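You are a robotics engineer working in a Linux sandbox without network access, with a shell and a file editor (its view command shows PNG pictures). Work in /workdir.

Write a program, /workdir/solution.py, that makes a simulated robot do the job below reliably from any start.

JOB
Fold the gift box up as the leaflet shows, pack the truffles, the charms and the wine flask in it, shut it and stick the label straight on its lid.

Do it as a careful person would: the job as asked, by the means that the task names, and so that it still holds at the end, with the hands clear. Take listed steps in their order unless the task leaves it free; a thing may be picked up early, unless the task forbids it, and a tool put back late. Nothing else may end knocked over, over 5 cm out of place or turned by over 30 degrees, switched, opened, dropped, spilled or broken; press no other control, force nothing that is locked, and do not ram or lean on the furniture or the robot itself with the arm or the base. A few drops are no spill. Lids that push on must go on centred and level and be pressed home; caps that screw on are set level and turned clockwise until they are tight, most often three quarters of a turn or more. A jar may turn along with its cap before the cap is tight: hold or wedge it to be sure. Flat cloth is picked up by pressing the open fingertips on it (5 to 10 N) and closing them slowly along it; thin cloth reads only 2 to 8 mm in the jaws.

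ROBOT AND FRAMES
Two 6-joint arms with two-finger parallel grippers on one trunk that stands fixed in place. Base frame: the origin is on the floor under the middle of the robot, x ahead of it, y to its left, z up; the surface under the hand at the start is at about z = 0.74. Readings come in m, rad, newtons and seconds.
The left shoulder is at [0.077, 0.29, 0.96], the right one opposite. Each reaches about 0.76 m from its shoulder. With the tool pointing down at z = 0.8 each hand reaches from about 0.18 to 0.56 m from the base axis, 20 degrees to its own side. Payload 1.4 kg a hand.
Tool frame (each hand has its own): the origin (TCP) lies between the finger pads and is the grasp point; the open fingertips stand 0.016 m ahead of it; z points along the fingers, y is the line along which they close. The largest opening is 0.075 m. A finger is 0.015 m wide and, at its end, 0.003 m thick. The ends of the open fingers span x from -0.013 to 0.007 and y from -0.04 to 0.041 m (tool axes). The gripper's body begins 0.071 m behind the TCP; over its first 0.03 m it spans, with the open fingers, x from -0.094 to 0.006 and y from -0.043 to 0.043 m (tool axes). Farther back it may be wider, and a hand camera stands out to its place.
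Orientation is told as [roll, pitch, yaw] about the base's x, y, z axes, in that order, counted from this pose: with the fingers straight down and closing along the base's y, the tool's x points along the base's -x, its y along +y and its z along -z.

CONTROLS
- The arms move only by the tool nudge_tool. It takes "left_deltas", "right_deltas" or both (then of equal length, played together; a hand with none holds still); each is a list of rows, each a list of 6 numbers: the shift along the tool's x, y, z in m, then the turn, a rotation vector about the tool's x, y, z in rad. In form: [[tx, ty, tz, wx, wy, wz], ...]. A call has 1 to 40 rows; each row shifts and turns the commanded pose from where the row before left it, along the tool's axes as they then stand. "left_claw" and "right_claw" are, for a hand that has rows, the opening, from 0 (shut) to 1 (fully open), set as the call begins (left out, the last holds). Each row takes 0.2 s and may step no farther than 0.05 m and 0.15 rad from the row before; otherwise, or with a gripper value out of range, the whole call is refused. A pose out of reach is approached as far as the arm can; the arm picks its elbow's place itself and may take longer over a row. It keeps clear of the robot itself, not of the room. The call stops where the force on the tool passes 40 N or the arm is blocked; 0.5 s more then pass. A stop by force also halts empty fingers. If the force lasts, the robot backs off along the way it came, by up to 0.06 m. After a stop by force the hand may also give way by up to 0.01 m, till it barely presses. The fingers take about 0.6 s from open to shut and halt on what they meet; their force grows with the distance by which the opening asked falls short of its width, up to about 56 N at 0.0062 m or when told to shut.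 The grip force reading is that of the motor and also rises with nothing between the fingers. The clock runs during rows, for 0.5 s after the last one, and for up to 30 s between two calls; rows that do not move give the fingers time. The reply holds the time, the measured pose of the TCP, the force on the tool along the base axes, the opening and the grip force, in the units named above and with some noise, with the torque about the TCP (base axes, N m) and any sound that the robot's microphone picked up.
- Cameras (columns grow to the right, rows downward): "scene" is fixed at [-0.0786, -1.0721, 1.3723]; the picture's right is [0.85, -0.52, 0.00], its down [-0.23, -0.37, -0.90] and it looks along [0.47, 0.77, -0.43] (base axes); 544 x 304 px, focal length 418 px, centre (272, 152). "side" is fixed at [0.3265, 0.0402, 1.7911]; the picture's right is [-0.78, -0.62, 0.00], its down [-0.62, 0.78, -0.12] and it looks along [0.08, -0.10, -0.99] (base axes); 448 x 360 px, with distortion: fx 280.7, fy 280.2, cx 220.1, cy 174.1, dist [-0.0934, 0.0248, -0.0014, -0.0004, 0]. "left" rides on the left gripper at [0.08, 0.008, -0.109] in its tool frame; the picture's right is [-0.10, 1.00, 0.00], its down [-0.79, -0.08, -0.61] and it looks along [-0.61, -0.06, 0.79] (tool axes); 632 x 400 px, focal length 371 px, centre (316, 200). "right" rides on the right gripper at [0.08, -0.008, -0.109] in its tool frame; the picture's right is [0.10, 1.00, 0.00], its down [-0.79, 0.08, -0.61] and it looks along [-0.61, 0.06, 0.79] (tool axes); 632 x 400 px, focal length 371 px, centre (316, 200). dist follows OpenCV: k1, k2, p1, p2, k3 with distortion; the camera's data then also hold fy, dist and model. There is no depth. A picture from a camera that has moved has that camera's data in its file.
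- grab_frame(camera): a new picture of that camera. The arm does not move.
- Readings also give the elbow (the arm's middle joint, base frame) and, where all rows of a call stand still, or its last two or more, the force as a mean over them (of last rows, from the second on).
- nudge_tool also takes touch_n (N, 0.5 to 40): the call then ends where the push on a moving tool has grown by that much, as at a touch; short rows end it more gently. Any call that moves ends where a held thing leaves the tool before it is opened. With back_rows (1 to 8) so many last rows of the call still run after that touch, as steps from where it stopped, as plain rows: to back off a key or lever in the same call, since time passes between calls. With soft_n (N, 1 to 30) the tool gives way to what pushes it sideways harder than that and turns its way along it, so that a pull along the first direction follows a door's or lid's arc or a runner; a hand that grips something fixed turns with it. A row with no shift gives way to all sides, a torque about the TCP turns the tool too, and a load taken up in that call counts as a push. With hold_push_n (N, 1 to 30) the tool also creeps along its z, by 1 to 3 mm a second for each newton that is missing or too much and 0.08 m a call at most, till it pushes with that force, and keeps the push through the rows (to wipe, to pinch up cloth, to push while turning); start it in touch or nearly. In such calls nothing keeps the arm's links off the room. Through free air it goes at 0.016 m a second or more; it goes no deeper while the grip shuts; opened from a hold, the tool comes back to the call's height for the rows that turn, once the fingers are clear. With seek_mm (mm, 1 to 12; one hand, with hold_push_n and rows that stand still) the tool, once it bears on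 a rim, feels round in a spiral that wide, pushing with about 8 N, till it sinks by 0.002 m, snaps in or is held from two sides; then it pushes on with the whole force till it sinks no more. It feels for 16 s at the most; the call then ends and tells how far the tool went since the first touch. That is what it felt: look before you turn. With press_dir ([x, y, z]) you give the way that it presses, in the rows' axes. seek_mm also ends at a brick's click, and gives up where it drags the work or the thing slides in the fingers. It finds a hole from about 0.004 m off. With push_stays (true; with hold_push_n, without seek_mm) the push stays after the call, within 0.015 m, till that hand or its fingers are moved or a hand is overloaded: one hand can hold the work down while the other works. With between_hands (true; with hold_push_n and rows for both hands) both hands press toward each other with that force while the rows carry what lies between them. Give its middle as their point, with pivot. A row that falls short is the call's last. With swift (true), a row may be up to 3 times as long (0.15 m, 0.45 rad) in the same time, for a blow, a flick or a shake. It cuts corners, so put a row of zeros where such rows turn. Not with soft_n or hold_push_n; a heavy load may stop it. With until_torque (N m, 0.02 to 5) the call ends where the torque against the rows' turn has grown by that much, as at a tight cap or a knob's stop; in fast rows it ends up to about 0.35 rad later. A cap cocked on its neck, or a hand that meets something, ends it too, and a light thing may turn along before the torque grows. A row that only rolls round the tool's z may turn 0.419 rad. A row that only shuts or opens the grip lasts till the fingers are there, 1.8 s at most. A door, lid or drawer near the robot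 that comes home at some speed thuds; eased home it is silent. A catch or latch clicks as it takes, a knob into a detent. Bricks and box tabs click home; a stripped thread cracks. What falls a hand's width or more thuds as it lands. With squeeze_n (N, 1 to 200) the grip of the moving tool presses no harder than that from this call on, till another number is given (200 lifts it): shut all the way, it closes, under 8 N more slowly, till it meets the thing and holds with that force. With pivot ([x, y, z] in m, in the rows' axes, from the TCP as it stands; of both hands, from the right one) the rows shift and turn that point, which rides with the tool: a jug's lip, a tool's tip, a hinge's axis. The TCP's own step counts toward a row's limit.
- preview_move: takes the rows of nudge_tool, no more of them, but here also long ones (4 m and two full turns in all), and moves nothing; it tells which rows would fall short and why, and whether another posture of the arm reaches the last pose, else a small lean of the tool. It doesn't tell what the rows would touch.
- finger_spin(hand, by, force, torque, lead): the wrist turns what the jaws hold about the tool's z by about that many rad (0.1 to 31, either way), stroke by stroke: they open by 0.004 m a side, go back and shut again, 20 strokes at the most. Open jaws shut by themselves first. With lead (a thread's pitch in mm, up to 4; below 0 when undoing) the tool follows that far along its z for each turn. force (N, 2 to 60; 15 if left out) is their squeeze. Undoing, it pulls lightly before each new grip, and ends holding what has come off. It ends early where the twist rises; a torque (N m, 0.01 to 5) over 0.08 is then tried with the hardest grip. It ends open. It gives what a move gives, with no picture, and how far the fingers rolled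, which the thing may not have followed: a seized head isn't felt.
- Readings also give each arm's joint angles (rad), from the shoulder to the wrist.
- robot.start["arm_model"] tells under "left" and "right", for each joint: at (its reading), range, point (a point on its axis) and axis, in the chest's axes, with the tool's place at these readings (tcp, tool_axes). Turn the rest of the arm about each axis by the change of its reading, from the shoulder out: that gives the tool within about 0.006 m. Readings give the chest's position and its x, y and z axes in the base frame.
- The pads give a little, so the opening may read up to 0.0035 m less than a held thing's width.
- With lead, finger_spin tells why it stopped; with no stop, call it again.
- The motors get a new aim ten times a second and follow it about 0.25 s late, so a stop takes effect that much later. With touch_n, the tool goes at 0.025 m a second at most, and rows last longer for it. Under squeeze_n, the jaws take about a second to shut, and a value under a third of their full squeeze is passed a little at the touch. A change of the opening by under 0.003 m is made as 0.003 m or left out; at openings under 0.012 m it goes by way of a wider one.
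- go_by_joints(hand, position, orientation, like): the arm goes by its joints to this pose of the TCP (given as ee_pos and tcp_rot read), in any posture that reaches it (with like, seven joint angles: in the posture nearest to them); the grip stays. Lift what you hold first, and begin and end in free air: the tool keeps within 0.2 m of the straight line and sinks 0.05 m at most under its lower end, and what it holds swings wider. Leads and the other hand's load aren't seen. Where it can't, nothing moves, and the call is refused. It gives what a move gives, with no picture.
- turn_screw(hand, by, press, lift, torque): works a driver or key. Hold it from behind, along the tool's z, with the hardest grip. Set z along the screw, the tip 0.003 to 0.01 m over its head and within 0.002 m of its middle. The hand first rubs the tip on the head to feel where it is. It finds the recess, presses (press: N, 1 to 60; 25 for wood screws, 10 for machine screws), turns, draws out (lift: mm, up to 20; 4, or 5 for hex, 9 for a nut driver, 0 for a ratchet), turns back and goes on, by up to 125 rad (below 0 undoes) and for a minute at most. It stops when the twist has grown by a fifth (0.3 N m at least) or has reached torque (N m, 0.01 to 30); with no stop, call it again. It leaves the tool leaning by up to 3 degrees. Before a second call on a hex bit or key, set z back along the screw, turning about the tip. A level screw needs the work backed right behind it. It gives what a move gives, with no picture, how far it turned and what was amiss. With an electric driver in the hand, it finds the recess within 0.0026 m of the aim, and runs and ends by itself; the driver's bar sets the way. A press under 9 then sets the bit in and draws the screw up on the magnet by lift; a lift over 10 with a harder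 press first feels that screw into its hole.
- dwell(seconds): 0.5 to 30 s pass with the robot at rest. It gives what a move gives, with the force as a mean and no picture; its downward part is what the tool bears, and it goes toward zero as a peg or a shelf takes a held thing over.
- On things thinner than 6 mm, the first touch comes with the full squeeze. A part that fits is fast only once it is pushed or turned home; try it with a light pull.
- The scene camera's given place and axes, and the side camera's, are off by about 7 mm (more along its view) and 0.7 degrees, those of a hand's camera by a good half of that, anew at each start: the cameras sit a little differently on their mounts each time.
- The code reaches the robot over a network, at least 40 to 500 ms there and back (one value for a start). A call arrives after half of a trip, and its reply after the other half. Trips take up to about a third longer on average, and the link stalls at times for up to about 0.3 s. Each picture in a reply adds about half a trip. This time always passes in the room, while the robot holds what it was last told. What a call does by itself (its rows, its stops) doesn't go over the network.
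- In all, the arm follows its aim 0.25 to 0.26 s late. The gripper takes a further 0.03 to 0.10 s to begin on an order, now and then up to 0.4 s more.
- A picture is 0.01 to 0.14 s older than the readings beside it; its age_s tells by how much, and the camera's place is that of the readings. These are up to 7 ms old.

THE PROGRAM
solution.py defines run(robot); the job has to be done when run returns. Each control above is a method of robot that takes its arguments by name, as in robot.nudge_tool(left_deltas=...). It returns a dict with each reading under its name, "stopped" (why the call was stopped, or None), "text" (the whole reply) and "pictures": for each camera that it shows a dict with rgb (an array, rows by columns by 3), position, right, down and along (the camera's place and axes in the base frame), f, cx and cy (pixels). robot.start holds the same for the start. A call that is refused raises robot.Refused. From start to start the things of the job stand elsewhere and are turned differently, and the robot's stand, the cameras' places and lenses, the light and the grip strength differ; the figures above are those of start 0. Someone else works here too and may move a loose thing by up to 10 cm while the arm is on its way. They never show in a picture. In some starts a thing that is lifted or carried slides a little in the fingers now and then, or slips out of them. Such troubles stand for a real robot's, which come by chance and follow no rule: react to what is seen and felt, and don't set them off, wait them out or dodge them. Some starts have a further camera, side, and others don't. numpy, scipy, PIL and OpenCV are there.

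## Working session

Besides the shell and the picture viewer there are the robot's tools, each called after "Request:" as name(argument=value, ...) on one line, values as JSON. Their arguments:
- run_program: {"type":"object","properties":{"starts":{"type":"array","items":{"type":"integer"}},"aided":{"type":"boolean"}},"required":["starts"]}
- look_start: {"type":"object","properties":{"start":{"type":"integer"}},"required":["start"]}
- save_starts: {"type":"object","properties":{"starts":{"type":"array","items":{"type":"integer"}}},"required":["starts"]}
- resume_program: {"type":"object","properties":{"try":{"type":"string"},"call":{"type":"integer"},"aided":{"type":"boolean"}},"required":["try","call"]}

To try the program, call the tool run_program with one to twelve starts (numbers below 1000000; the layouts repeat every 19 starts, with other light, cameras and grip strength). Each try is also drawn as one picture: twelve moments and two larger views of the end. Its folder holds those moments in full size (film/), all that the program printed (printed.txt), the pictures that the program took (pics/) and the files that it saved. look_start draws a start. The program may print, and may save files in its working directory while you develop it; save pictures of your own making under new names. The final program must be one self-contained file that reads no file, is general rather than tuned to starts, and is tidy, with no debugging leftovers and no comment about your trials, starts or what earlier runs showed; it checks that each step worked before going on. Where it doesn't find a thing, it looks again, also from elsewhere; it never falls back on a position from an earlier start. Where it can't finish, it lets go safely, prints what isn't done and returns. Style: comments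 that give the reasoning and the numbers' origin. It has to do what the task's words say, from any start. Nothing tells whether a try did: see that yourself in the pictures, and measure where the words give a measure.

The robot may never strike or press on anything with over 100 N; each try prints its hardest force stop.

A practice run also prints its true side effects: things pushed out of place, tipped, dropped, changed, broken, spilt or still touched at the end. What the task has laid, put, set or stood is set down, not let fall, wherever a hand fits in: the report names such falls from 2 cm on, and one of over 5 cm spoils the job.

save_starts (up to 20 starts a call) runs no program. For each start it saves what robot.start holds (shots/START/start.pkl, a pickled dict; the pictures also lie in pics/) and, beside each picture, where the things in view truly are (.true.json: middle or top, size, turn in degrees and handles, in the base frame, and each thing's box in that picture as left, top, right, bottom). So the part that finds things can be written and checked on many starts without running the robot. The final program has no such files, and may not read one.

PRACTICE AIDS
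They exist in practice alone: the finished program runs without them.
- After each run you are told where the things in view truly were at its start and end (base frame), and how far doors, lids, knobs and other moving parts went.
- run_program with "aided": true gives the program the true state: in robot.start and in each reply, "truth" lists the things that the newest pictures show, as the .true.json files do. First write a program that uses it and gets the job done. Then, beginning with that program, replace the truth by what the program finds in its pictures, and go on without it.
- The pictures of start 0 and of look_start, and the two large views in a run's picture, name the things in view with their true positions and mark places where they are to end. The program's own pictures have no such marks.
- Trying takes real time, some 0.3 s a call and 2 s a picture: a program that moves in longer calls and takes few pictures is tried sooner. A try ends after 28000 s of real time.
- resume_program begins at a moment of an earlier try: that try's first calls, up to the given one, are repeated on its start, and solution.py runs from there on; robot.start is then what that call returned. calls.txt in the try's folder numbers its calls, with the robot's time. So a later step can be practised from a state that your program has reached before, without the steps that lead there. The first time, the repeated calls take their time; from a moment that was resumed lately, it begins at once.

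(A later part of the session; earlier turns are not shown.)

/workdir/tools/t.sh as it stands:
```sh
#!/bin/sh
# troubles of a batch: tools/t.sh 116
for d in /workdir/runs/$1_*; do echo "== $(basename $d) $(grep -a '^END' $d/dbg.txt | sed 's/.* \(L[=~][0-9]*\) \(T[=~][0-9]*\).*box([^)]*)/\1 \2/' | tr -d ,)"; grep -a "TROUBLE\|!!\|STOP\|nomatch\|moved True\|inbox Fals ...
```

Request:
run_program(starts=[256,266,269,271,273,276,278,280,281,283], aided=true)

```text
start 256: the program ran to its end; ended at 924 s after 418 calls; force stops 0; side effects: none; picture: runs/151_start256/film.png
truly, at the start (base frame, m): gift box middle [0.432, -0.109, 0.741], turned -71.0 degrees; truffles middle [0.419, 0.245, 0.753], turned -94.0 degrees; gift box inside top [0.436, -0.108, 0.743], turned -71.0 degrees; charms middle [0.335, 0.251, 0.753], turned -94.0 degrees; wine flask middle [0.504, 0.239, 0.755], turned -4.0 degrees; label middle [0.365, -0.444, 0.815], turned -109.0 degrees; gift box front wall middle [0.345, -0.139, 0.741], turned to 0.0 degrees (shut 90.0, open 0.0); gift box left front ear middle [0.309, -0.03, 0.741], turned to -0.0 degrees (shut 90.0, open 0.0); gift box left inner wall middle [0.364, 0.085, 0.741], turned to 0.0 degrees (shut 90.0, open 0.0); gift box right front ear middle [0.384, -0.248, 0.741], turned to -0.0 degrees (shut 90.0, open 0.0); gift box left wall top middle [0.377, 0.049, 0.741], turned to 0.0 degrees (shut 90.0, open 0.0); gift box left outer wall middle [0.39, 0.013, 0.741], turned to -0.0 degrees (shut 90.0, open 0.0); gift tray middle [0.419, 0.245, 0.746], turned -94.0 degrees; gift box right outer wall middle [0.475, -0.231, 0.741], turned to -0.0 degrees (shut 90.0, open 0.0); gift box left back ear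 middle [0.48, 0.029, 0.741], turned to 0.0 degrees (shut 90.0, open 0.0); gift box right wall top middle [0.487, -0.268, 0.741], turned to 0.0 degrees (shut 90.0, open 0.0)
truly, at the end (base frame, m): gift box middle [0.339, 0.003, 0.741], turned -82.0 degrees; truffles middle [0.339, 0.008, 0.751], turned -82.0 degrees; gift box inside top [0.343, 0.004, 0.743], turned -82.0 degrees; charms middle [0.338, 0.002, 0.768], turned -82.0 degrees; wine flask middle [0.338, 0.003, 0.786], turned 8.0 degrees; label middle [0.34, -0.015, 0.812], turned -83.0 degrees; gift tray middle [0.419, 0.245, 0.746], turned -94.0 degrees; label feeder middle [0.406, -0.458, 0.777], turned -109.0 degrees; gift box left wall top middle [0.326, 0.092, 0.812], turned to 91.9 degrees (shut 90.0, open 0.0); gift box right wall top middle [0.351, -0.086, 0.812], turned to 93.2 degrees (shut 90.0, open 0.0); gift box left outer wall middle [0.326, 0.096, 0.777], turned to 89.6 degrees (shut 90.0, open 0.0); gift box right front ear middle [0.32, -0.091, 0.776], turned to 89.5 degrees (shut 90.0, open 0.0); gift box left back ear middle [0.357, 0.096, 0.775], turned to 89.5 degrees (shut 90.0, open 0.0); gift box left inner wall middle [0.327, 0.089, 0.777], turned to 87.5 degrees (shut 90.0, open 0.0); gift box left lid wing middle [0.329, 0.084, 0.784], turned to 90.1 degrees (shut 90.0, open 0.0); gift box right outer wall middle [0.352, -0.09, 0.777], turned to 89.6 degrees (shut 90.0, open 0.0)
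truly, parts that move: gift box front wall turns from 90 (shut) to 0 (open) degrees: 0 at the start, -43.1 to 148.8 on the way, 89.4 at the end; gift box left front ear turns from 90 (shut) to 0 (open) degrees: -0 at the start, -34.1 to 147.3 on the way, 89.5 at the end; gift box left inner wall turns from 90 (shut) to 0 (open) degrees: 0 at the start, -0.1 to 111.8 on the way, 87.5 at the end; gift box right front ear turns from 90 (shut) to 0 (open) degrees: -0 at the start, -34.1 to 142.3 on the way, 89.5 at the end; gift box left wall top turns from 90 (shut) to 0 (open) degrees: 0 at the start, -0.1 to 94.9 on the way, 91.9 at the end; gift box left outer wall turns from 90 (shut) to 0 (open) degrees: -0 at the start, -0.9 to 90.4 on the way, 89.6 at the end; gift box right outer wall turns from 90 (shut) to 0 (open) degrees: -0 at the start, -4.1 to 90.4 on the way, 89.6 at the end; gift box left back ear turns from 90 (shut) to 0 (open) degrees: 0 at the start, 0 to 131.8 on the way, 89.5 at the end

start 266: the program ran to its end; ended at 971 s after 410 calls; force stops 0; side effects: none; picture: runs/151_start266/film.png
truly, at the start (base frame, m): gift box middle [0.431, -0.088, 0.741], turned -102.0 degrees; truffles middle [0.476, 0.268, 0.753], turned -105.0 degrees; gift box inside top [0.435, -0.089, 0.743], turned -102.0 degrees; charms middle [0.394, 0.29, 0.753], turned -105.0 degrees; wine flask middle [0.558, 0.246, 0.755], turned -15.0 degrees; label middle [0.502, -0.408, 0.815], turned -110.0 degrees; door lever middle [0.089, 0.572, 1.021], turned to -0.0 degrees (shut 0.0, open 40.0); gift box front wall middle [0.341, -0.069, 0.741], turned to 0.0 degrees (shut 90.0, open 0.0); gift box right front ear middle [0.319, -0.182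, 0.741], turned to -0.0 degrees (shut 90.0, open 0.0); gift box left front ear middle [0.366, 0.043, 0.741], turned to -0.0 degrees (shut 90.0, open 0.0); gift box right outer wall middle [0.404, -0.214, 0.741], turned to -0.0 degrees (shut 90.0, open 0.0); gift box right wall top middle [0.396, -0.252, 0.741], turned to 0.0 degrees (shut 90.0, open 0.0); gift box left outer wall middle [0.458, 0.038, 0.741], turned to -0.0 degrees (shut 90.0, open 0.0); gift box right inner wall middle [0.388, -0.29, 0.741], turned to 0.0 degrees (shut 90.0, open 0.0); gift box back wall middle [0.521, -0.107, 0.741], turned to -0.0 degrees (shut 90.0, open 0.0); gift box left wall top middle [0.466, 0.076, 0.741], turned to 0.0 degrees (shut 90.0, open 0.0)
truly, at the end (base frame, m): gift box middle [0.339, 0.006, 0.741], turned -81.0 degrees; truffles middle [0.34, 0.012, 0.751], turned -80.0 degrees; gift box inside top [0.343, 0.006, 0.743], turned -81.0 degrees; charms middle [0.34, 0.007, 0.768], turned -81.0 degrees; wine flask middle [0.338, 0.009, 0.786], turned 10.0 degrees; label middle [0.34, -0.01, 0.812], turned -82.0 degrees; gift tray middle [0.476, 0.268, 0.746], turned -105.0 degrees; gift box left wall top middle [0.324, 0.095, 0.812], turned to 91.2 degrees (shut 90.0, open 0.0); gift box right wall top middle [0.353, -0.083, 0.812], turned to 92.9 degrees (shut 90.0, open 0.0); gift box left outer wall middle [0.324, 0.098, 0.777], turned to 89.6 degrees (shut 90.0, open 0.0); gift box left back ear middle [0.355, 0.1, 0.775], turned to 89.5 degrees (shut 90.0, open 0.0); gift box left inner wall middle [0.325, 0.091, 0.777], turned to 88.2 degrees (shut 90.0, open 0.0); gift box left lid wing middle [0.328, 0.087, 0.784], turned to 90.2 degrees (shut 90.0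, open 0.0); gift box left front ear middle [0.293, 0.09, 0.776], turned to 89.5 degrees (shut 90.0, open 0.0); gift box right outer wall middle [0.354, -0.086, 0.777], turned to 89.6 degrees (shut 90.0, open 0.0); gift box right inner wall middle [0.353, -0.079, 0.777], turned to 86.5 degrees (shut 90.0, open 0.0)
truly, parts that move: door lever turns from 0 (shut) to 40 (open) degrees: -0 at the start, -0 to -0 on the way, -0 at the end; gift box front wall turns from 90 (shut) to 0 (open) degrees: 0 at the start, -42.9 to 149.4 on the way, 89.4 at the end; gift box right front ear turns from 90 (shut) to 0 (open) degrees: -0 at the start, -36.9 to 146.4 on the way, 89.5 at the end; gift box left front ear turns from 90 (shut) to 0 (open) degrees: -0 at the start, -36.9 to 148.3 on the way, 89.5 at the end; gift box right outer wall turns from 90 (shut) to 0 (open) degrees: -0 at the start, -3.9 to 90.3 on the way, 89.6 at the end; gift box right wall top turns from 90 (shut) to 0 (open) degrees: 0 at the start, 0 to 99.4 on the way, 92.9 at the end; gift box left outer wall turns from 90 (shut) to 0 (open) degrees: -0 at the start, -0.8 to 90.4 on the way, 89.6 at the end; gift box right inner wall turns from 90 (shut) to 0 (open) degrees: 0 at the start, 0 to 108 on the way, 86.5 at the end

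start 269: the program ran to its end; ended at 1078 s after 412 calls; force stops 0; side effects: none; picture: runs/151_start269/film.png
truly, at the start (base frame, m): gift box middle [0.29, -0.083, 0.741], turned -113.0 degrees; truffles middle [0.336, 0.305, 0.753], turned 82.0 degrees; gift box inside top [0.293, -0.084, 0.743], turned -113.0 degrees; charms middle [0.42, 0.292, 0.753], turned 82.0 degrees; wine flask middle [0.252, 0.317, 0.755], turned 172.0 degrees; label middle [0.331, -0.458, 0.815], turned -71.0 degrees; gift box front wall middle [0.205, -0.047, 0.741], turned to 0.0 degrees (shut 90.0, open 0.0); gift box left inner wall middle [0.37, 0.107, 0.741], turned to 0.0 degrees (shut 90.0, open 0.0); gift box right outer wall middle [0.239, -0.202, 0.741], turned to -0.0 degrees (shut 90.0, open 0.0); gift box right front ear middle [0.161, -0.154, 0.741], turned to -0.0 degrees (shut 90.0, open 0.0); gift box left wall top middle [0.355, 0.072, 0.741], turned to 0.0 degrees (shut 90.0, open 0.0); gift box left front ear middle [0.251, 0.059, 0.741], turned to -0.0 degrees (shut 90.0, open 0.0); gift box back wall middle [0.375, -0.118, 0.741], turned to -0.0 degrees (shut 90.0, open 0.0); gift box left outer wall middle [0.34, 0.036, 0.741], turned to -0.0 degrees (shut 90.0, open 0.0); gift box right wall top middle [0.224, -0.237, 0.741], turned to 0.0 degrees (shut 90.0, open 0.0); gift box right back ear middle [0.328, -0.224, 0.741], turned to 0.0 degrees (shut 90.0, open 0.0)
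truly, at the end (base frame, m): gift box middle [0.356, -0.009, 0.741], turned -70.0 degrees; gift box inside top [0.36, -0.008, 0.743], turned -70.0 degrees; charms middle [0.353, -0.007, 0.768], turned 110.0 degrees; wine flask middle [0.35, 0.0, 0.786], turned -160.0 degrees; label middle [0.361, -0.029, 0.812], turned -70.0 degrees; gift tray middle [0.336, 0.305, 0.746], turned 82.0 degrees; label feeder middle [0.372, -0.444, 0.777], turned -71.0 degrees; gift box right wall top middle [0.387, -0.094, 0.812], turned to 93.0 degrees (shut 90.0, open 0.0); gift box right front ear middle [0.357, -0.104, 0.776], turned to 89.5 degrees (shut 90.0, open 0.0); gift box left wall top middle [0.325, 0.076, 0.812], turned to 92.0 degrees (shut 90.0, open 0.0); gift box right outer wall middle [0.388, -0.097, 0.777], turned to 89.6 degrees (shut 90.0, open 0.0); gift box left back ear middle [0.354, 0.086, 0.775], turned to 89.5 degrees (shut 90.0, open 0.0); gift box left outer wall middle [0.324, 0.079, 0.777], turned to 89.6 degrees (shut 90.0, open 0.0); gift box right inner wall middle [0.385, -0.09, 0.777], turned to 86.4 degrees (shut 90.0, open 0.0); gift box right lid wing middle [0.385, -0.084, 0.784], turned to 94.1 degrees (shut 90.0, open 0.0); gift box left inner wall middle [0.327, 0.072, 0.777], turned to 87.4 degrees (shut 90.0, open 0.0)
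truly, parts that move: gift box front wall turns from 90 (shut) to 0 (open) degrees: 0 at the start, -42.2 to 147.3 on the way, 89.4 at the end; gift box left inner wall turns from 90 (shut) to 0 (open) degrees: 0 at the start, 0 to 111.4 on the way, 87.4 at the end; gift box right outer wall turns from 90 (shut) to 0 (open) degrees: -0 at the start, -3.8 to 90.4 on the way, 89.6 at the end; gift box right front ear turns from 90 (shut) to 0 (open) degrees: -0 at the start, -27.9 to 144.3 on the way, 89.5 at the end; gift box left wall top turns from 90 (shut) to 0 (open) degrees: 0 at the start, 0 to 94.3 on the way, 92 at the end; gift box left front ear turns from 90 (shut) to 0 (open) degrees: -0 at the start, -27.9 to 149.7 on the way, 89.5 at the end; gift box back wall turns from 90 (shut) to 0 (open) degrees: -0 at the start, -0.1 to 138.6 on the way, 90.9 at the end; gift box left outer wall turns from 90 (shut) to 0 (open) degrees: -0 at the start, -0.7 to 90.4 on the way, 89.6 at the end

start 271: the program ran to its end; ended at 949 s after 416 calls; force stops 0; side effects: none; picture: runs/151_start271/film.png
truly, at the start (base frame, m): gift box middle [0.393, -0.076, 0.741], turned -113.0 degrees; truffles middle [0.376, 0.262, 0.753], turned 86.0 degrees; gift box inside top [0.397, -0.078, 0.743], turned -113.0 degrees; charms middle [0.461, 0.255, 0.753], turned 86.0 degrees; wine flask middle [0.292, 0.268, 0.755], turned 176.0 degrees; label middle [0.369, -0.493, 0.815], turned -62.0 degrees; gift box front wall middle [0.308, -0.041, 0.741], turned to 0.0 degrees (shut 90.0, open 0.0); gift box right front ear middle [0.265, -0.148, 0.741], turned to -0.0 degrees (shut 90.0, open 0.0); gift box right outer wall middle [0.344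, -0.195, 0.741], turned to -0.0 degrees (shut 90.0, open 0.0); gift box right wall top middle [0.329, -0.231, 0.741], turned to 0.0 degrees (shut 90.0, open 0.0); gift box left front ear middle [0.354, 0.065, 0.741], turned to -0.0 degrees (shut 90.0, open 0.0); gift box right back ear middle [0.433, -0.217, 0.741], turned to 0.0 degrees (shut 90.0, open 0.0); gift box right inner wall middle [0.314, -0.267, 0.741], turned to 0.0 degrees (shut 90.0, open 0.0); gift box back wall middle [0.478, -0.112, 0.741], turned to -0.0 degrees (shut 90.0, open 0.0); gift tray middle [0.376, 0.262, 0.746], turned 86.0 degrees; gift box left outer wall middle [0.443, 0.043, 0.741], turned to -0.0 degrees (shut 90.0, open 0.0)
truly, at the end (base frame, m): gift box middle [0.363, 0.01, 0.741], turned -70.0 degrees; truffles middle [0.359, 0.019, 0.751], turned 109.0 degrees; gift box inside top [0.367, 0.012, 0.743], turned -70.0 degrees; charms middle [0.363, 0.013, 0.768], turned 110.0 degrees; wine flask middle [0.36, 0.017, 0.786], turned -160.0 degrees; label middle [0.368, -0.006, 0.812], turned -71.0 degrees; gift tray middle [0.376, 0.262, 0.746], turned 86.0 degrees; label feeder middle [0.407, -0.473, 0.777], turned -61.0 degrees; gift box left wall top middle [0.333, 0.095, 0.812], turned to 91.0 degrees (shut 90.0, open 0.0); gift box left back ear middle [0.361, 0.105, 0.775], turned to 89.5 degrees (shut 90.0, open 0.0); gift box left outer wall middle [0.331, 0.098, 0.777], turned to 89.6 degrees (shut 90.0, open 0.0); gift box left lid wing middle [0.337, 0.088, 0.784], turned to 90.4 degrees (shut 90.0, open 0.0); gift box left inner wall middle [0.334, 0.092, 0.777], turned to 88.4 degrees (shut 90.0, open 0.0); gift box left front ear middle [0.303, 0.084, 0.776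], turned to 89.5 degrees (shut 90.0, open 0.0); gift box right wall top middle [0.393, -0.075, 0.812], turned to 92.6 degrees (shut 90.0, open 0.0); gift box right front ear middle [0.363, -0.085, 0.776], turned to 89.5 degrees (shut 90.0, open 0.0)
truly, parts that move: gift box front wall turns from 90 (shut) to 0 (open) degrees: 0 at the start, -40.9 to 149.4 on the way, 89.4 at the end; gift box right front ear turns from 90 (shut) to 0 (open) degrees: -0 at the start, -37.1 to 144.2 on the way, 89.5 at the end; gift box right outer wall turns from 90 (shut) to 0 (open) degrees: -0 at the start, -3.6 to 90.3 on the way, 89.6 at the end; gift box right wall top turns from 90 (shut) to 0 (open) degrees: 0 at the start, -0.1 to 99.5 on the way, 92.6 at the end; gift box left front ear turns from 90 (shut) to 0 (open) degrees: -0 at the start, -36.7 to 140.7 on the way, 89.5 at the end; gift box right back ear turns from 90 (shut) to 0 (open) degrees: 0 at the start, -0.4 to 145.3 on the way, 89.5 at the end; gift box right inner wall turns from 90 (shut) to 0 (open) degrees: 0 at the start, -0.1 to 107.2 on the way, 86.8 at the end; gift box back wall turns from 90 (shut) to 0 (open) degrees: -0 at the start, -0.1 to 138.5 on the way, 90.9 at the end

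start 273: the program ran to its end; ended at 529 s after 221 calls; force stops 1, the hardest at 40 N; side effects: gift box right inner is still touched; gift box left side is still touched; gift box left inner is still touched; picture: runs/151_start273/film.png
truly, at the start (base frame, m): gift box middle [0.383, 0.024, 0.741], turned -70.0 degrees; truffles middle [0.388, 0.352, 0.753], turned 74.0 degrees; gift box inside top [0.387, 0.026, 0.743], turned -70.0 degrees; charms middle [0.47, 0.328, 0.753], turned 74.0 degrees; wine flask middle [0.307, 0.376, 0.755], turned 164.0 degrees; label middle [0.395, -0.358, 0.815], turned -105.0 degrees; label feeder middle [0.437, -0.369, 0.777], turned -105.0 degrees; gift box left inner wall middle [0.313, 0.218, 0.741], turned to 0.0 degrees (shut 90.0, open 0.0); gift box left wall top middle [0.326, 0.182, 0.741], turned to 0.0 degrees (shut 90.0, open 0.0); gift box left outer wall middle [0.339, 0.146, 0.741], turned to -0.0 degrees (shut 90.0, open 0.0); gift tray middle [0.388, 0.352, 0.746], turned 74.0 degrees; gift box left back ear middle [0.429, 0.164, 0.741], turned to 0.0 degrees (shut 90.0, open 0.0); gift box left front ear middle [0.259, 0.101, 0.741], turned to -0.0 degrees (shut 90.0, open 0.0); gift box left lid wing middle [0.517, 0.189, 0.741], turned to 0.0 degrees (shut 90.0, open 0.0); gift box right inner wall middle [0.454, -0.169, 0.741], turned to 0.0 degrees (shut 90.0, open 0.0); gift box right front ear middle [0.338, -0.115, 0.741], turned to -0.0 degrees (shut 90.0, open 0.0)
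truly, at the end (base frame, m): gift box middle [0.328, 0.068, 0.742], turned -89.0 degrees; truffles middle [0.388, 0.352, 0.753], turned 74.0 degrees; gift box inside top [0.332, 0.068, 0.744], turned -89.0 degrees; charms middle [0.47, 0.328, 0.753], turned 74.0 degrees; wine flask middle [0.307, 0.376, 0.755], turned 164.0 degrees; label middle [0.395, -0.358, 0.815], turned -105.0 degrees; gift box left front ear middle [0.295, 0.157, 0.777], turned to 89.6 degrees (shut 90.0, open 0.0); gift box right front ear middle [0.299, -0.023, 0.776], turned to 89.6 degrees (shut 90.0, open 0.0); gift box right inner wall middle [0.329, 0.009, 0.79], turned to 29.7 degrees (shut 90.0, open 0.0); gift box left outer wall middle [0.326, 0.161, 0.779], turned to 90.1 degrees (shut 90.0, open 0.0); gift box left inner wall middle [0.326, 0.155, 0.78], turned to 99.7 degrees (shut 90.0, open 0.0); gift box right wall top middle [0.33, -0.022, 0.812], turned to 98.6 degrees (shut 90.0, open 0.0); gift box right outer wall middle [0.33, -0.025, 0.777], turned to 90.1 degrees (shut 90.0, open 0.0); gift box left wall top middle [0.326, 0.157, 0.814], turned to 80.7 degrees (shut 90.0, open 0.0); gift box left back ear middle [0.359, 0.159, 0.778], turned to 89.6 degrees (shut 90.0, open 0.0); gift box right back ear middle [0.363, -0.021, 0.777], turned to 89.6 degrees (shut 90.0, open 0.0)
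truly, parts that move: gift box left inner wall turns from 90 (shut) to 0 (open) degrees: 0 at the start, 0 to 112.3 on the way, 99.7 at the end; gift box left wall top turns from 90 (shut) to 0 (open) degrees: 0 at the start, 0 to 90.8 on the way, 80.7 at the end; gift box left outer wall turns from 90 (shut) to 0 (open) degrees: -0 at the start, -0.8 to 90.3 on the way, 90.1 at the end; gift box left back ear turns from 90 (shut) to 0 (open) degrees: 0 at the start, -0.1 to 123.3 on the way, 89.6 at the end; gift box left front ear turns from 90 (shut) to 0 (open) degrees: -0 at the start, -28.4 to 143.6 on the way, 89.6 at the end; gift box left lid wing turns from 90 (shut) to 0 (open) degrees: 0 at the start, 0 to 1 on the way, 0.7 at the end; gift box right inner wall turns from 90 (shut) to 0 (open) degrees: 0 at the start, -0.2 to 30.8 on the way, 29.7 at the end; gift box right front ear turns from 90 (shut) to 0 (open) degrees: -0 at the start, -28.4 to 145.4 on the way, 89.6 at the end
STOP folding the right side wall a pose is out of reach

start 276: the program ran to its end; ended at 1060 s after 431 calls; force stops 0; side effects: none; picture: runs/151_start276/film.png
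truly, at the start (base frame, m): gift box middle [0.268, -0.057, 0.741], turned -101.0 degrees; truffles middle [0.369, 0.296, 0.753], turned -98.0 degrees; gift box inside top [0.272, -0.057, 0.743], turned -101.0 degrees; charms middle [0.285, 0.308, 0.753], turned -98.0 degrees; wine flask middle [0.453, 0.283, 0.755], turned -8.0 degrees; label middle [0.305, -0.456, 0.815], turned -85.0 degrees; gift box left inner wall middle [0.309, 0.146, 0.741], turned to 0.0 degrees (shut 90.0, open 0.0); gift box left wall top middle [0.301, 0.108, 0.741], turned to 0.0 degrees (shut 90.0, open 0.0); gift tray middle [0.369, 0.296, 0.746], turned -98.0 degrees; gift box back wall middle [0.359, -0.075, 0.741], turned to -0.0 degrees (shut 90.0, open 0.0); gift box front wall middle [0.178, -0.039, 0.741], turned to 0.0 degrees (shut 90.0, open 0.0); gift box right outer wall middle [0.243, -0.183, 0.741], turned to -0.0 degrees (shut 90.0, open 0.0); gift box left outer wall middle [0.294, 0.07, 0.741], turned to -0.0 degrees (shut 90.0, open 0.0); gift box right back ear middle [0.335, -0.187, 0.741], turned to 0.0 degrees (shut 90.0, open 0.0); gift box right front ear middle [0.157, -0.152, 0.741], turned to -0.0 degrees (shut 90.0, open 0.0); gift box right wall top middle [0.236, -0.221, 0.741], turned to 0.0 degrees (shut 90.0, open 0.0)
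truly, at the end (base frame, m): gift box middle [0.365, 0.009, 0.741], turned -68.0 degrees; truffles middle [0.365, 0.015, 0.751], turned -69.0 degrees; gift box inside top [0.369, 0.011, 0.743], turned -68.0 degrees; charms middle [0.366, 0.008, 0.768], turned -69.0 degrees; wine flask middle [0.365, 0.01, 0.786], turned 21.0 degrees; label middle [0.369, -0.012, 0.812], turned -69.0 degrees; gift tray middle [0.369, 0.296, 0.746], turned -98.0 degrees; label feeder middle [0.348, -0.453, 0.777], turned -85.0 degrees; gift box left wall top middle [0.332, 0.093, 0.812], turned to 92.1 degrees (shut 90.0, open 0.0); gift box left back ear middle [0.361, 0.105, 0.775], turned to 89.5 degrees (shut 90.0, open 0.0); gift box left outer wall middle [0.331, 0.096, 0.777], turned to 89.6 degrees (shut 90.0, open 0.0); gift box left inner wall middle [0.333, 0.09, 0.777], turned to 87.3 degrees (shut 90.0, open 0.0); gift box left lid wing middle [0.337, 0.086, 0.784], turned to 91.7 degrees (shut 90.0, open 0.0); gift box left front ear middle [0.303, 0.082, 0.776], turned to 89.5 degrees (shut 90.0, open 0.0); gift box right front ear middle [0.369, -0.086, 0.776], turned to 89.5 degrees (shut 90.0, open 0.0); gift box right wall top middle [0.399, -0.074, 0.812], turned to 92.9 degrees (shut 90.0, open 0.0)
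truly, parts that move: gift box left inner wall turns from 90 (shut) to 0 (open) degrees: 0 at the start, 0 to 111.2 on the way, 87.3 at the end; gift box left wall top turns from 90 (shut) to 0 (open) degrees: 0 at the start, 0 to 94.3 on the way, 92.1 at the end; gift box back wall turns from 90 (shut) to 0 (open) degrees: -0 at the start, -0.1 to 138.7 on the way, 91 at the end; gift box front wall turns from 90 (shut) to 0 (open) degrees: 0 at the start, -42.6 to 147.6 on the way, 89.4 at the end; gift box right outer wall turns from 90 (shut) to 0 (open) degrees: -0 at the start, -3.9 to 90.3 on the way, 89.6 at the end; gift box left outer wall turns from 90 (shut) to 0 (open) degrees: -0 at the start, -0.8 to 90.4 on the way, 89.6 at the end; gift box right back ear turns from 90 (shut) to 0 (open) degrees: 0 at the start, -0.4 to 143.3 on the way, 89.5 at the end; gift box right front ear turns from 90 (shut) to 0 (open) degrees: -0 at the start, -29.2 to 140.6 on the way, 89.5 at the end

start 278: the program ran to its end; ended at 1034 s after 424 calls; force stops 2, the hardest at 51 N; side effects: none; picture: runs/151_start278/film.png
truly, at the start (base frame, m): gift box middle [0.28, -0.095, 0.741], turned -105.0 degrees; truffles middle [0.367, 0.269, 0.753], turned -90.0 degrees; gift box inside top [0.284, -0.096, 0.743], turned -105.0 degrees; charms middle [0.282, 0.27, 0.753], turned -90.0 degrees; wine flask middle [0.452, 0.269, 0.755], turned 0.0 degrees; label middle [0.372, -0.445, 0.815], turned -73.0 degrees; gift box back wall middle [0.369, -0.118, 0.741], turned to -0.0 degrees (shut 90.0, open 0.0); gift box left inner wall middle [0.332, 0.105, 0.741], turned to 0.0 degrees (shut 90.0, open 0.0); gift tray middle [0.367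, 0.269, 0.746], turned -90.0 degrees; gift box right back ear middle [0.338, -0.229, 0.741], turned to 0.0 degrees (shut 90.0, open 0.0); gift box left wall top middle [0.323, 0.068, 0.741], turned to 0.0 degrees (shut 90.0, open 0.0); gift box right outer wall middle [0.247, -0.219, 0.741], turned to -0.0 degrees (shut 90.0, open 0.0); gift box front wall middle [0.191, -0.071, 0.741], turned to 0.0 degrees (shut 90.0, open 0.0); gift box left back ear middle [0.397, -0.006, 0.741], turned to 0.0 degrees (shut 90.0, open 0.0); gift box lid middle [0.456, -0.141, 0.741], turned to -0.0 degrees (shut 90.0, open 0.0); gift box left outer wall middle [0.313, 0.03, 0.741], turned to -0.0 degrees (shut 90.0, open 0.0)
truly, at the end (base frame, m): gift box middle [0.371, -0.003, 0.741], turned -71.0 degrees; truffles middle [0.369, 0.004, 0.751], turned -72.0 degrees; gift box inside top [0.375, -0.001, 0.743], turned -71.0 degrees; charms middle [0.369, -0.002, 0.768], turned -72.0 degrees; label middle [0.378, -0.019, 0.812], turned -72.0 degrees; gift tray middle [0.367, 0.269, 0.746], turned -90.0 degrees; label feeder middle [0.413, -0.432, 0.777], turned -73.0 degrees; gift box left wall top middle [0.343, 0.083, 0.812], turned to 92.0 degrees (shut 90.0, open 0.0); gift box right wall top middle [0.4, -0.088, 0.812], turned to 93.0 degrees (shut 90.0, open 0.0); gift box right front ear middle [0.37, -0.098, 0.776], turned to 89.5 degrees (shut 90.0, open 0.0); gift box left outer wall middle [0.342, 0.086, 0.777], turned to 89.6 degrees (shut 90.0, open 0.0); gift box left back ear middle [0.372, 0.092, 0.775], turned to 89.5 degrees (shut 90.0, open 0.0); gift box left inner wall middle [0.344, 0.079, 0.777], turned to 87.5 degrees (shut 90.0, open 0.0); gift box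 left lid wing middle [0.347, 0.075, 0.784], turned to 91.2 degrees (shut 90.0, open 0.0); gift box right outer wall middle [0.401, -0.091, 0.777], turned to 89.6 degrees (shut 90.0, open 0.0); gift box left front ear middle [0.313, 0.073, 0.776], turned to 89.5 degrees (shut 90.0, open 0.0)
truly, parts that move: gift box back wall turns from 90 (shut) to 0 (open) degrees: -0 at the start, -0.1 to 138.7 on the way, 90.9 at the end; gift box left inner wall turns from 90 (shut) to 0 (open) degrees: 0 at the start, 0 to 110.3 on the way, 87.5 at the end; gift box right back ear turns from 90 (shut) to 0 (open) degrees: 0 at the start, -0.4 to 152.8 on the way, 89.5 at the end; gift box left wall top turns from 90 (shut) to 0 (open) degrees: 0 at the start, 0 to 94.3 on the way, 92 at the end; gift box right outer wall turns from 90 (shut) to 0 (open) degrees: -0 at the start, -3.9 to 90.4 on the way, 89.6 at the end; gift box front wall turns from 90 (shut) to 0 (open) degrees: 0 at the start, -41.5 to 146.4 on the way, 89.4 at the end; gift box left back ear turns from 90 (shut) to 0 (open) degrees: 0 at the start, 0 to 130 on the way, 89.5 at the end; gift box lid turns from 90 (shut) to 0 (open) degrees: -0 at the start, -33.9 to 91.5 on the way, 91.5 at the end

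start 280: the program ran to its end; ended at 1140 s after 417 calls; force stops 0; side effects: none; picture: runs/151_start280/film.png
truly, at the start (base frame, m): gift box middle [0.362, 0.0, 0.741], turned -74.0 degrees; truffles middle [0.394, 0.405, 0.753], turned -72.0 degrees; gift box inside top [0.366, 0.001, 0.743], turned -74.0 degrees; charms middle [0.313, 0.379, 0.753], turned -72.0 degrees; wine flask middle [0.475, 0.43, 0.755], turned 18.0 degrees; label middle [0.341, -0.348, 0.815], turned -60.0 degrees; label feeder middle [0.378, -0.327, 0.777], turned -60.0 degrees; door lever middle [0.039, 0.672, 1.021], turned to -0.0 degrees (shut 0.0, open 40.0); gift tray middle [0.394, 0.405, 0.746], turned -72.0 degrees; gift box right inner wall middle [0.417, -0.198, 0.741], turned to 0.0 degrees (shut 90.0, open 0.0); gift box right wall top middle [0.407, -0.161, 0.741], turned to 0.0 degrees (shut 90.0, open 0.0); gift box right front ear middle [0.306, -0.135, 0.741], turned to -0.0 degrees (shut 90.0, open 0.0); gift box right outer wall middle [0.397, -0.124, 0.741], turned to -0.0 degrees (shut 90.0, open 0.0); gift box left inner wall middle [0.307, 0.199, 0.741], turned to 0.0 degrees (shut 90.0, open 0.0); gift box right back ear middle [0.48, -0.086, 0.741], turned to 0.0 degrees (shut 90.0, open 0.0); gift box left wall top middle [0.317, 0.162, 0.741], turned to 0.0 degrees (shut 90.0, open 0.0)
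truly, at the end (base frame, m): gift box middle [0.338, -0.019, 0.741], turned -74.0 degrees; truffles middle [0.334, -0.013, 0.751], turned -75.0 degrees; gift box inside top [0.342, -0.018, 0.743], turned -74.0 degrees; charms middle [0.335, -0.02, 0.768], turned -75.0 degrees; wine flask middle [0.336, -0.018, 0.786], turned 14.0 degrees; label middle [0.351, -0.041, 0.812], turned -75.0 degrees; label feeder middle [0.378, -0.327, 0.777], turned -60.0 degrees; gift tray middle [0.394, 0.405, 0.746], turned -72.0 degrees; gift box right wall top middle [0.363, -0.106, 0.812], turned to 93.2 degrees (shut 90.0, open 0.0); gift box right front ear middle [0.332, -0.114, 0.776], turned to 89.5 degrees (shut 90.0, open 0.0); gift box left wall top middle [0.314, 0.068, 0.812], turned to 92.5 degrees (shut 90.0, open 0.0); gift box right outer wall middle [0.364, -0.109, 0.777], turned to 89.6 degrees (shut 90.0, open 0.0); gift box right inner wall middle [0.362, -0.102, 0.777], turned to 86.3 degrees (shut 90.0, open 0.0); gift box right lid wing middle [0.362, -0.096, 0.784], turned to 93.8 degrees (shut 90.0, open 0.0); gift box left back ear middle [0.344, 0.076, 0.775], turned to 89.5 degrees (shut 90.0, open 0.0); gift box left outer wall middle [0.313, 0.071, 0.777], turned to 89.6 degrees (shut 90.0, open 0.0)
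truly, parts that move: door lever turns from 0 (shut) to 40 (open) degrees: -0 at the start, -0 to -0 on the way, -0 at the end; gift box right inner wall turns from 90 (shut) to 0 (open) degrees: 0 at the start, -2.8 to 103.8 on the way, 86.3 at the end; gift box right wall top turns from 90 (shut) to 0 (open) degrees: 0 at the start, -3.2 to 98.4 on the way, 93.2 at the end; gift box right front ear turns from 90 (shut) to 0 (open) degrees: -0 at the start, -22.9 to 138.9 on the way, 89.5 at the end; gift box right outer wall turns from 90 (shut) to 0 (open) degrees: -0 at the start, -6.6 to 90.3 on the way, 89.6 at the end; gift box left inner wall turns from 90 (shut) to 0 (open) degrees: 0 at the start, 0 to 111 on the way, 86.9 at the end; gift box right back ear turns from 90 (shut) to 0 (open) degrees: 0 at the start, -2 to 138.9 on the way, 89.5 at the end; gift box left wall top turns from 90 (shut) to 0 (open) degrees: 0 at the start, 0 to 98.3 on the way, 92.5 at the end

start 281: the program ran to its end; ended at 1136 s after 461 calls; force stops 0; side effects: none; picture: runs/151_start281/film.png
truly, at the start (base frame, m): gift box middle [0.344, -0.159, 0.741], turned -119.0 degrees; truffles middle [0.374, 0.256, 0.753], turned -101.0 degrees; gift box inside top [0.348, -0.161, 0.743], turned -119.0 degrees; charms middle [0.291, 0.273, 0.753], turned -101.0 degrees; wine flask middle [0.458, 0.239, 0.755], turned -11.0 degrees; label middle [0.351, -0.45, 0.815], turned -103.0 degrees; gift box front wall middle [0.264, -0.114, 0.741], turned to 0.0 degrees (shut 90.0, open 0.0); gift box left front ear middle [0.321, -0.014, 0.741], turned to -0.0 degrees (shut 90.0, open 0.0); gift box left outer wall middle [0.407, -0.046, 0.741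], turned to -0.0 degrees (shut 90.0, open 0.0); gift box right front ear middle [0.209, -0.216, 0.741], turned to -0.0 degrees (shut 90.0, open 0.0); gift box back wall middle [0.425, -0.204, 0.741], turned to -0.0 degrees (shut 90.0, open 0.0); gift box right outer wall middle [0.282, -0.272, 0.741], turned to -0.0 degrees (shut 90.0, open 0.0); gift box left wall top middle [0.426, -0.012, 0.741], turned to 0.0 degrees (shut 90.0, open 0.0); gift box left back ear middle [0.48, -0.102, 0.741], turned to 0.0 degrees (shut 90.0, open 0.0); gift box right wall top middle [0.263, -0.306, 0.741], turned to 0.0 degrees (shut 90.0, open 0.0); gift box right back ear middle [0.368, -0.304, 0.741], turned to 0.0 degrees (shut 90.0, open 0.0)
truly, at the end (base frame, m): gift box middle [0.331, 0.002, 0.741], turned -82.0 degrees; truffles middle [0.333, 0.005, 0.751], turned -82.0 degrees; gift box inside top [0.335, 0.002, 0.743], turned -82.0 degrees; charms middle [0.332, 0.001, 0.768], turned -82.0 degrees; wine flask middle [0.33, 0.002, 0.786], turned 8.0 degrees; label middle [0.33, -0.017, 0.812], turned -82.0 degrees; gift tray middle [0.374, 0.258, 0.746], turned -101.0 degrees; label feeder middle [0.393, -0.459, 0.777], turned -103.0 degrees; gift box left wall top middle [0.319, 0.091, 0.812], turned to 90.6 degrees (shut 90.0, open 0.0); gift box right wall top middle [0.343, -0.088, 0.812], turned to 92.5 degrees (shut 90.0, open 0.0); gift box left outer wall middle [0.318, 0.094, 0.777], turned to 89.6 degrees (shut 90.0, open 0.0); gift box left back ear middle [0.349, 0.095, 0.775], turned to 89.5 degrees (shut 90.0, open 0.0); gift box right front ear middle [0.312, -0.092, 0.776], turned to 89.5 degrees (shut 90.0, open 0.0); gift box right outer wall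 middle [0.344, -0.091, 0.777], turned to 89.6 degrees (shut 90.0, open 0.0); gift box left inner wall middle [0.319, 0.087, 0.777], turned to 88.8 degrees (shut 90.0, open 0.0); gift box left front ear middle [0.287, 0.087, 0.776], turned to 89.5 degrees (shut 90.0, open 0.0)
truly, parts that move: gift box front wall turns from 90 (shut) to 0 (open) degrees: 0 at the start, -42.8 to 149.6 on the way, 89.4 at the end; gift box left front ear turns from 90 (shut) to 0 (open) degrees: -0 at the start, -33.5 to 145.1 on the way, 89.5 at the end; gift box left outer wall turns from 90 (shut) to 0 (open) degrees: -0 at the start, -1.4 to 90.4 on the way, 89.6 at the end; gift box right front ear turns from 90 (shut) to 0 (open) degrees: -0 at the start, -38.2 to 142.6 on the way, 89.5 at the end; gift box back wall turns from 90 (shut) to 0 (open) degrees: -0 at the start, -0.1 to 138.9 on the way, 91 at the end; gift box right outer wall turns from 90 (shut) to 0 (open) degrees: -0 at the start, -4.1 to 90.4 on the way, 89.6 at the end; gift box left wall top turns from 90 (shut) to 0 (open) degrees: 0 at the start, -0.1 to 94.3 on the way, 90.6 at the end; gift box left back ear turns from 90 (shut) to 0 (open) degrees: 0 at the start, 0 to 132.9 on the way, 89.5 at the end

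start 283: the program ran to its end; ended at 454 s after 202 calls; force stops 5, the hardest at 42 N; side effects: gift box lid is still touched; gift box flap is still touched; gift box left side is still touched; gift box left inner is still touched; picture: runs/151_start283/film.png
truly, at the start (base frame, m): gift box middle [0.463, -0.119, 0.741], turned -99.0 degrees; truffles middle [0.468, 0.218, 0.753], turned -67.0 degrees; gift box inside top [0.467, -0.12, 0.743], turned -99.0 degrees; charms middle [0.39, 0.184, 0.753], turned -67.0 degrees; wine flask middle [0.547, 0.251, 0.755], turned 23.0 degrees; label middle [0.402, -0.514, 0.815], turned -127.0 degrees; gift box left front ear middle [0.391, 0.009, 0.741], turned to -0.0 degrees (shut 90.0, open 0.0); gift box right front ear middle [0.355, -0.219, 0.741], turned to -0.0 degrees (shut 90.0, open 0.0); gift box front wall middle [0.372, -0.105, 0.741], turned to 0.0 degrees (shut 90.0, open 0.0); gift tray middle [0.468, 0.218, 0.746], turned -67.0 degrees; gift box left inner wall middle [0.495, 0.085, 0.741], turned to 0.0 degrees (shut 90.0, open 0.0); gift box left wall top middle [0.489, 0.047, 0.741], turned to 0.0 degrees (shut 90.0, open 0.0); gift box left outer wall middle [0.483, 0.008, 0.741], turned to -0.0 degrees (shut 90.0, open 0.0); gift box right outer wall middle [0.443, -0.247, 0.741], turned to -0.0 degrees (shut 90.0, open 0.0); gift box right wall top middle [0.437, -0.285, 0.741], turned to 0.0 degrees (shut 90.0, open 0.0); gift box right inner wall middle [0.431, -0.323, 0.741], turned to 0.0 degrees (shut 90.0, open 0.0)
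truly, at the end (base frame, m): gift box middle [0.335, -0.046, 0.742], turned -93.0 degrees; truffles middle [0.462, 0.225, 0.753], turned -71.0 degrees; gift box inside top [0.339, -0.047, 0.743], turned -93.0 degrees; charms middle [0.382, 0.197, 0.753], turned -71.0 degrees; wine flask middle [0.543, 0.253, 0.755], turned 19.0 degrees; label middle [0.402, -0.514, 0.815], turned -127.0 degrees; gift box left front ear middle [0.303, 0.045, 0.779], turned to 89.7 degrees (shut 90.0, open 0.0); gift box left outer wall middle [0.34, 0.047, 0.777], turned to 90.1 degrees (shut 90.0, open 0.0); gift box left inner wall middle [0.339, 0.041, 0.78], turned to 113.5 degrees (shut 90.0, open 0.0); gift box right lid wing middle [0.391, -0.158, 0.867], turned to -0.9 degrees (shut 90.0, open 0.0); gift box left wall top middle [0.339, 0.043, 0.814], turned to 66.5 degrees (shut 90.0, open 0.0); gift box left back ear middle [0.372, 0.042, 0.776], turned to 89.7 degrees (shut 90.0, open 0.0); gift box tuck flap middle [0.399, -0.049, 0.954], turned to -0.1 degrees (shut 90.0, open 0.0); gift box lid middle [0.396, -0.049, 0.867], turned to -0.2 degrees (shut 90.0, open 0.0); gift box front wall middle [0.274, -0.043, 0.776], turned to 82.0 degrees (shut 90.0, open 0.0); gift box back wall middle [0.393, -0.049, 0.777], turned to 88.2 degrees (shut 90.0, open 0.0)
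truly, parts that move: gift box left front ear turns from 90 (shut) to 0 (open) degrees: -0 at the start, -26.6 to 129.9 on the way, 89.7 at the end; gift box right front ear turns from 90 (shut) to 0 (open) degrees: -0 at the start, -26.6 to 0.2 on the way, -7.1 at the end; gift box front wall turns from 90 (shut) to 0 (open) degrees: 0 at the start, -47.3 to 147.4 on the way, 82 at the end; gift box left inner wall turns from 90 (shut) to 0 (open) degrees: 0 at the start, 0 to 119.6 on the way, 113.5 at the end; gift box left wall top turns from 90 (shut) to 0 (open) degrees: 0 at the start, -0.1 to 69.9 on the way, 66.5 at the end; gift box left outer wall turns from 90 (shut) to 0 (open) degrees: -0 at the start, -0.8 to 90.3 on the way, 90.1 at the end; gift box right outer wall turns from 90 (shut) to 0 (open) degrees: -0 at the start, -4.1 to 2.2 on the way, 0.5 at the end; gift box right wall top turns from 90 (shut) to 0 (open) degrees: 0 at the start, 0 to 0.7 on the way, 0.7 at the end
STOP folding the left side wall the left wall's tabs don't click home
```

```bash
cd /workdir; ls; tools/t.sh 151
```

```text
__pycache__
dev
old
pics
runs
shots
solution.py
src
start0
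tools
v
== 151_start256 L~91 T~88 c[-1 -1 28 0 0] l[-2 -18 72 -1 3] t[1 5 11 0 0] w[-1 0 46 0 0]
== 151_start266 L~91 T~88 c[1 1 28 0 0] l[-2 -16 72 -1 2] t[2 6 11 1 0] w[-1 3 46 1 0]
   !! stopped in row 9 (left hand): the held thing left the tool
== 151_start269 L~92 T~88 c[-2 3 28 0 0] l[-2 -21 72 0 2] t[5 7 11 1 0] w[-3 11 46 0 0]
== 151_start271 L~92 T~88 c[1 3 28 0 0] l[-1 -17 72 -1 3] t[-1 10 11 -1 0] w[0 8 46 0 0]
696 c308 fold_wing R TROUBLE the crease has not stayed bent | box(364 11 y20 t0)
== 151_start273 
   !! stopped in row 2 (left hand):  40 N 
108 c33 lift_front  TROUBLE stopped in row 2 (left hand):  40 N 
   !! right hand : row 2 (row 2: the arm would meet the other arm; short by 0.009 m and 0.017 rad)
   !! right hand : row 1 (row 1: the arm would meet the other arm; short by 0.009 m and 0.035 rad)
529 c219 pinch_wall R TROUBLE a pose is out of reach | box(328 68 y1 t0)
STOP folding the right side wall a pose is out of reach
== 151_start276 L~91 T~88 c[1 -1 28 -1 0] l[-4 -21 72 -1 2] t[2 6 11 -1 0] w[0 1 46 -1 0]
   !! stopped in row 6 (left hand): the held thing left the tool
638 c248 pack_item truffles  TROUBLE it isn't in the jaws | box(359 -4 y27 t0)
== 151_start278 L~92 T~88 c[-2 2 28 -1 0] l[1 -17 72 -1 2] t[0 7 11 -1 0] w[0 4 46 -1 0]
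   !! stopped in row 2 (left hand):  40 N 
   !! heard: click, click stopped in row 2 (left hand):  51 N 
   !! stopped in row 13 (left hand): the held thing left the tool
== 151_start280 L~91 T~88 c[-3 0 28 -1 0] l[6 -25 72 -1 3] t[-2 7 11 -1 0] w[-2 2 46 -2 0]
   FF c232 seat_wall L [ 1  7 29]
   !! stopped in row 13 (left hand): the held thing left the tool
== 151_start281 L~92 T~88 c[1 -1 28 0 0] l[-4 -19 72 0 2] t[2 3 11 0 0] w[-1 0 46 0 0]
879 c356 fold_wing L TROUBLE the crease has not stayed bent | box(343 1 y10 t0)
918 c368 fold_wing L TROUBLE the crease has not stayed bent | box(343 1 y10 t0)
   !! stopped in row 11 (left hand): the held thing left the tool
   !! stopped in row 6 (left hand): the held thing left the tool
== 151_start283 
   !! left hand : row 11 (row 11: the arm would meet the robot's body; short by 0.015 m and 0.0 rad)
283 c119 fold_front_ear L TROUBLE a pose is out of reach | box(324 -148 y2 t0)
   !! left hand : row 10 (row 10: the arm would meet the robot's body; short by 0.009 m and 0.0 rad)
   !! stopped in row 4 (left hand):  40 N 
   !! stopped in row 2 (left hand):  41 N 
   !! stopped in row 2 (left hand):  42 N 
   !! stopped in row 2 (left hand):  41 N 
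   !! stopped in row 5 (left hand):  42 N 
454 c175 lock_wall L TROUBLE the left wall's tabs don't click home | box(335 -46 y-3 t0)
STOP folding the left side wall the left wall's tabs don't click home
```

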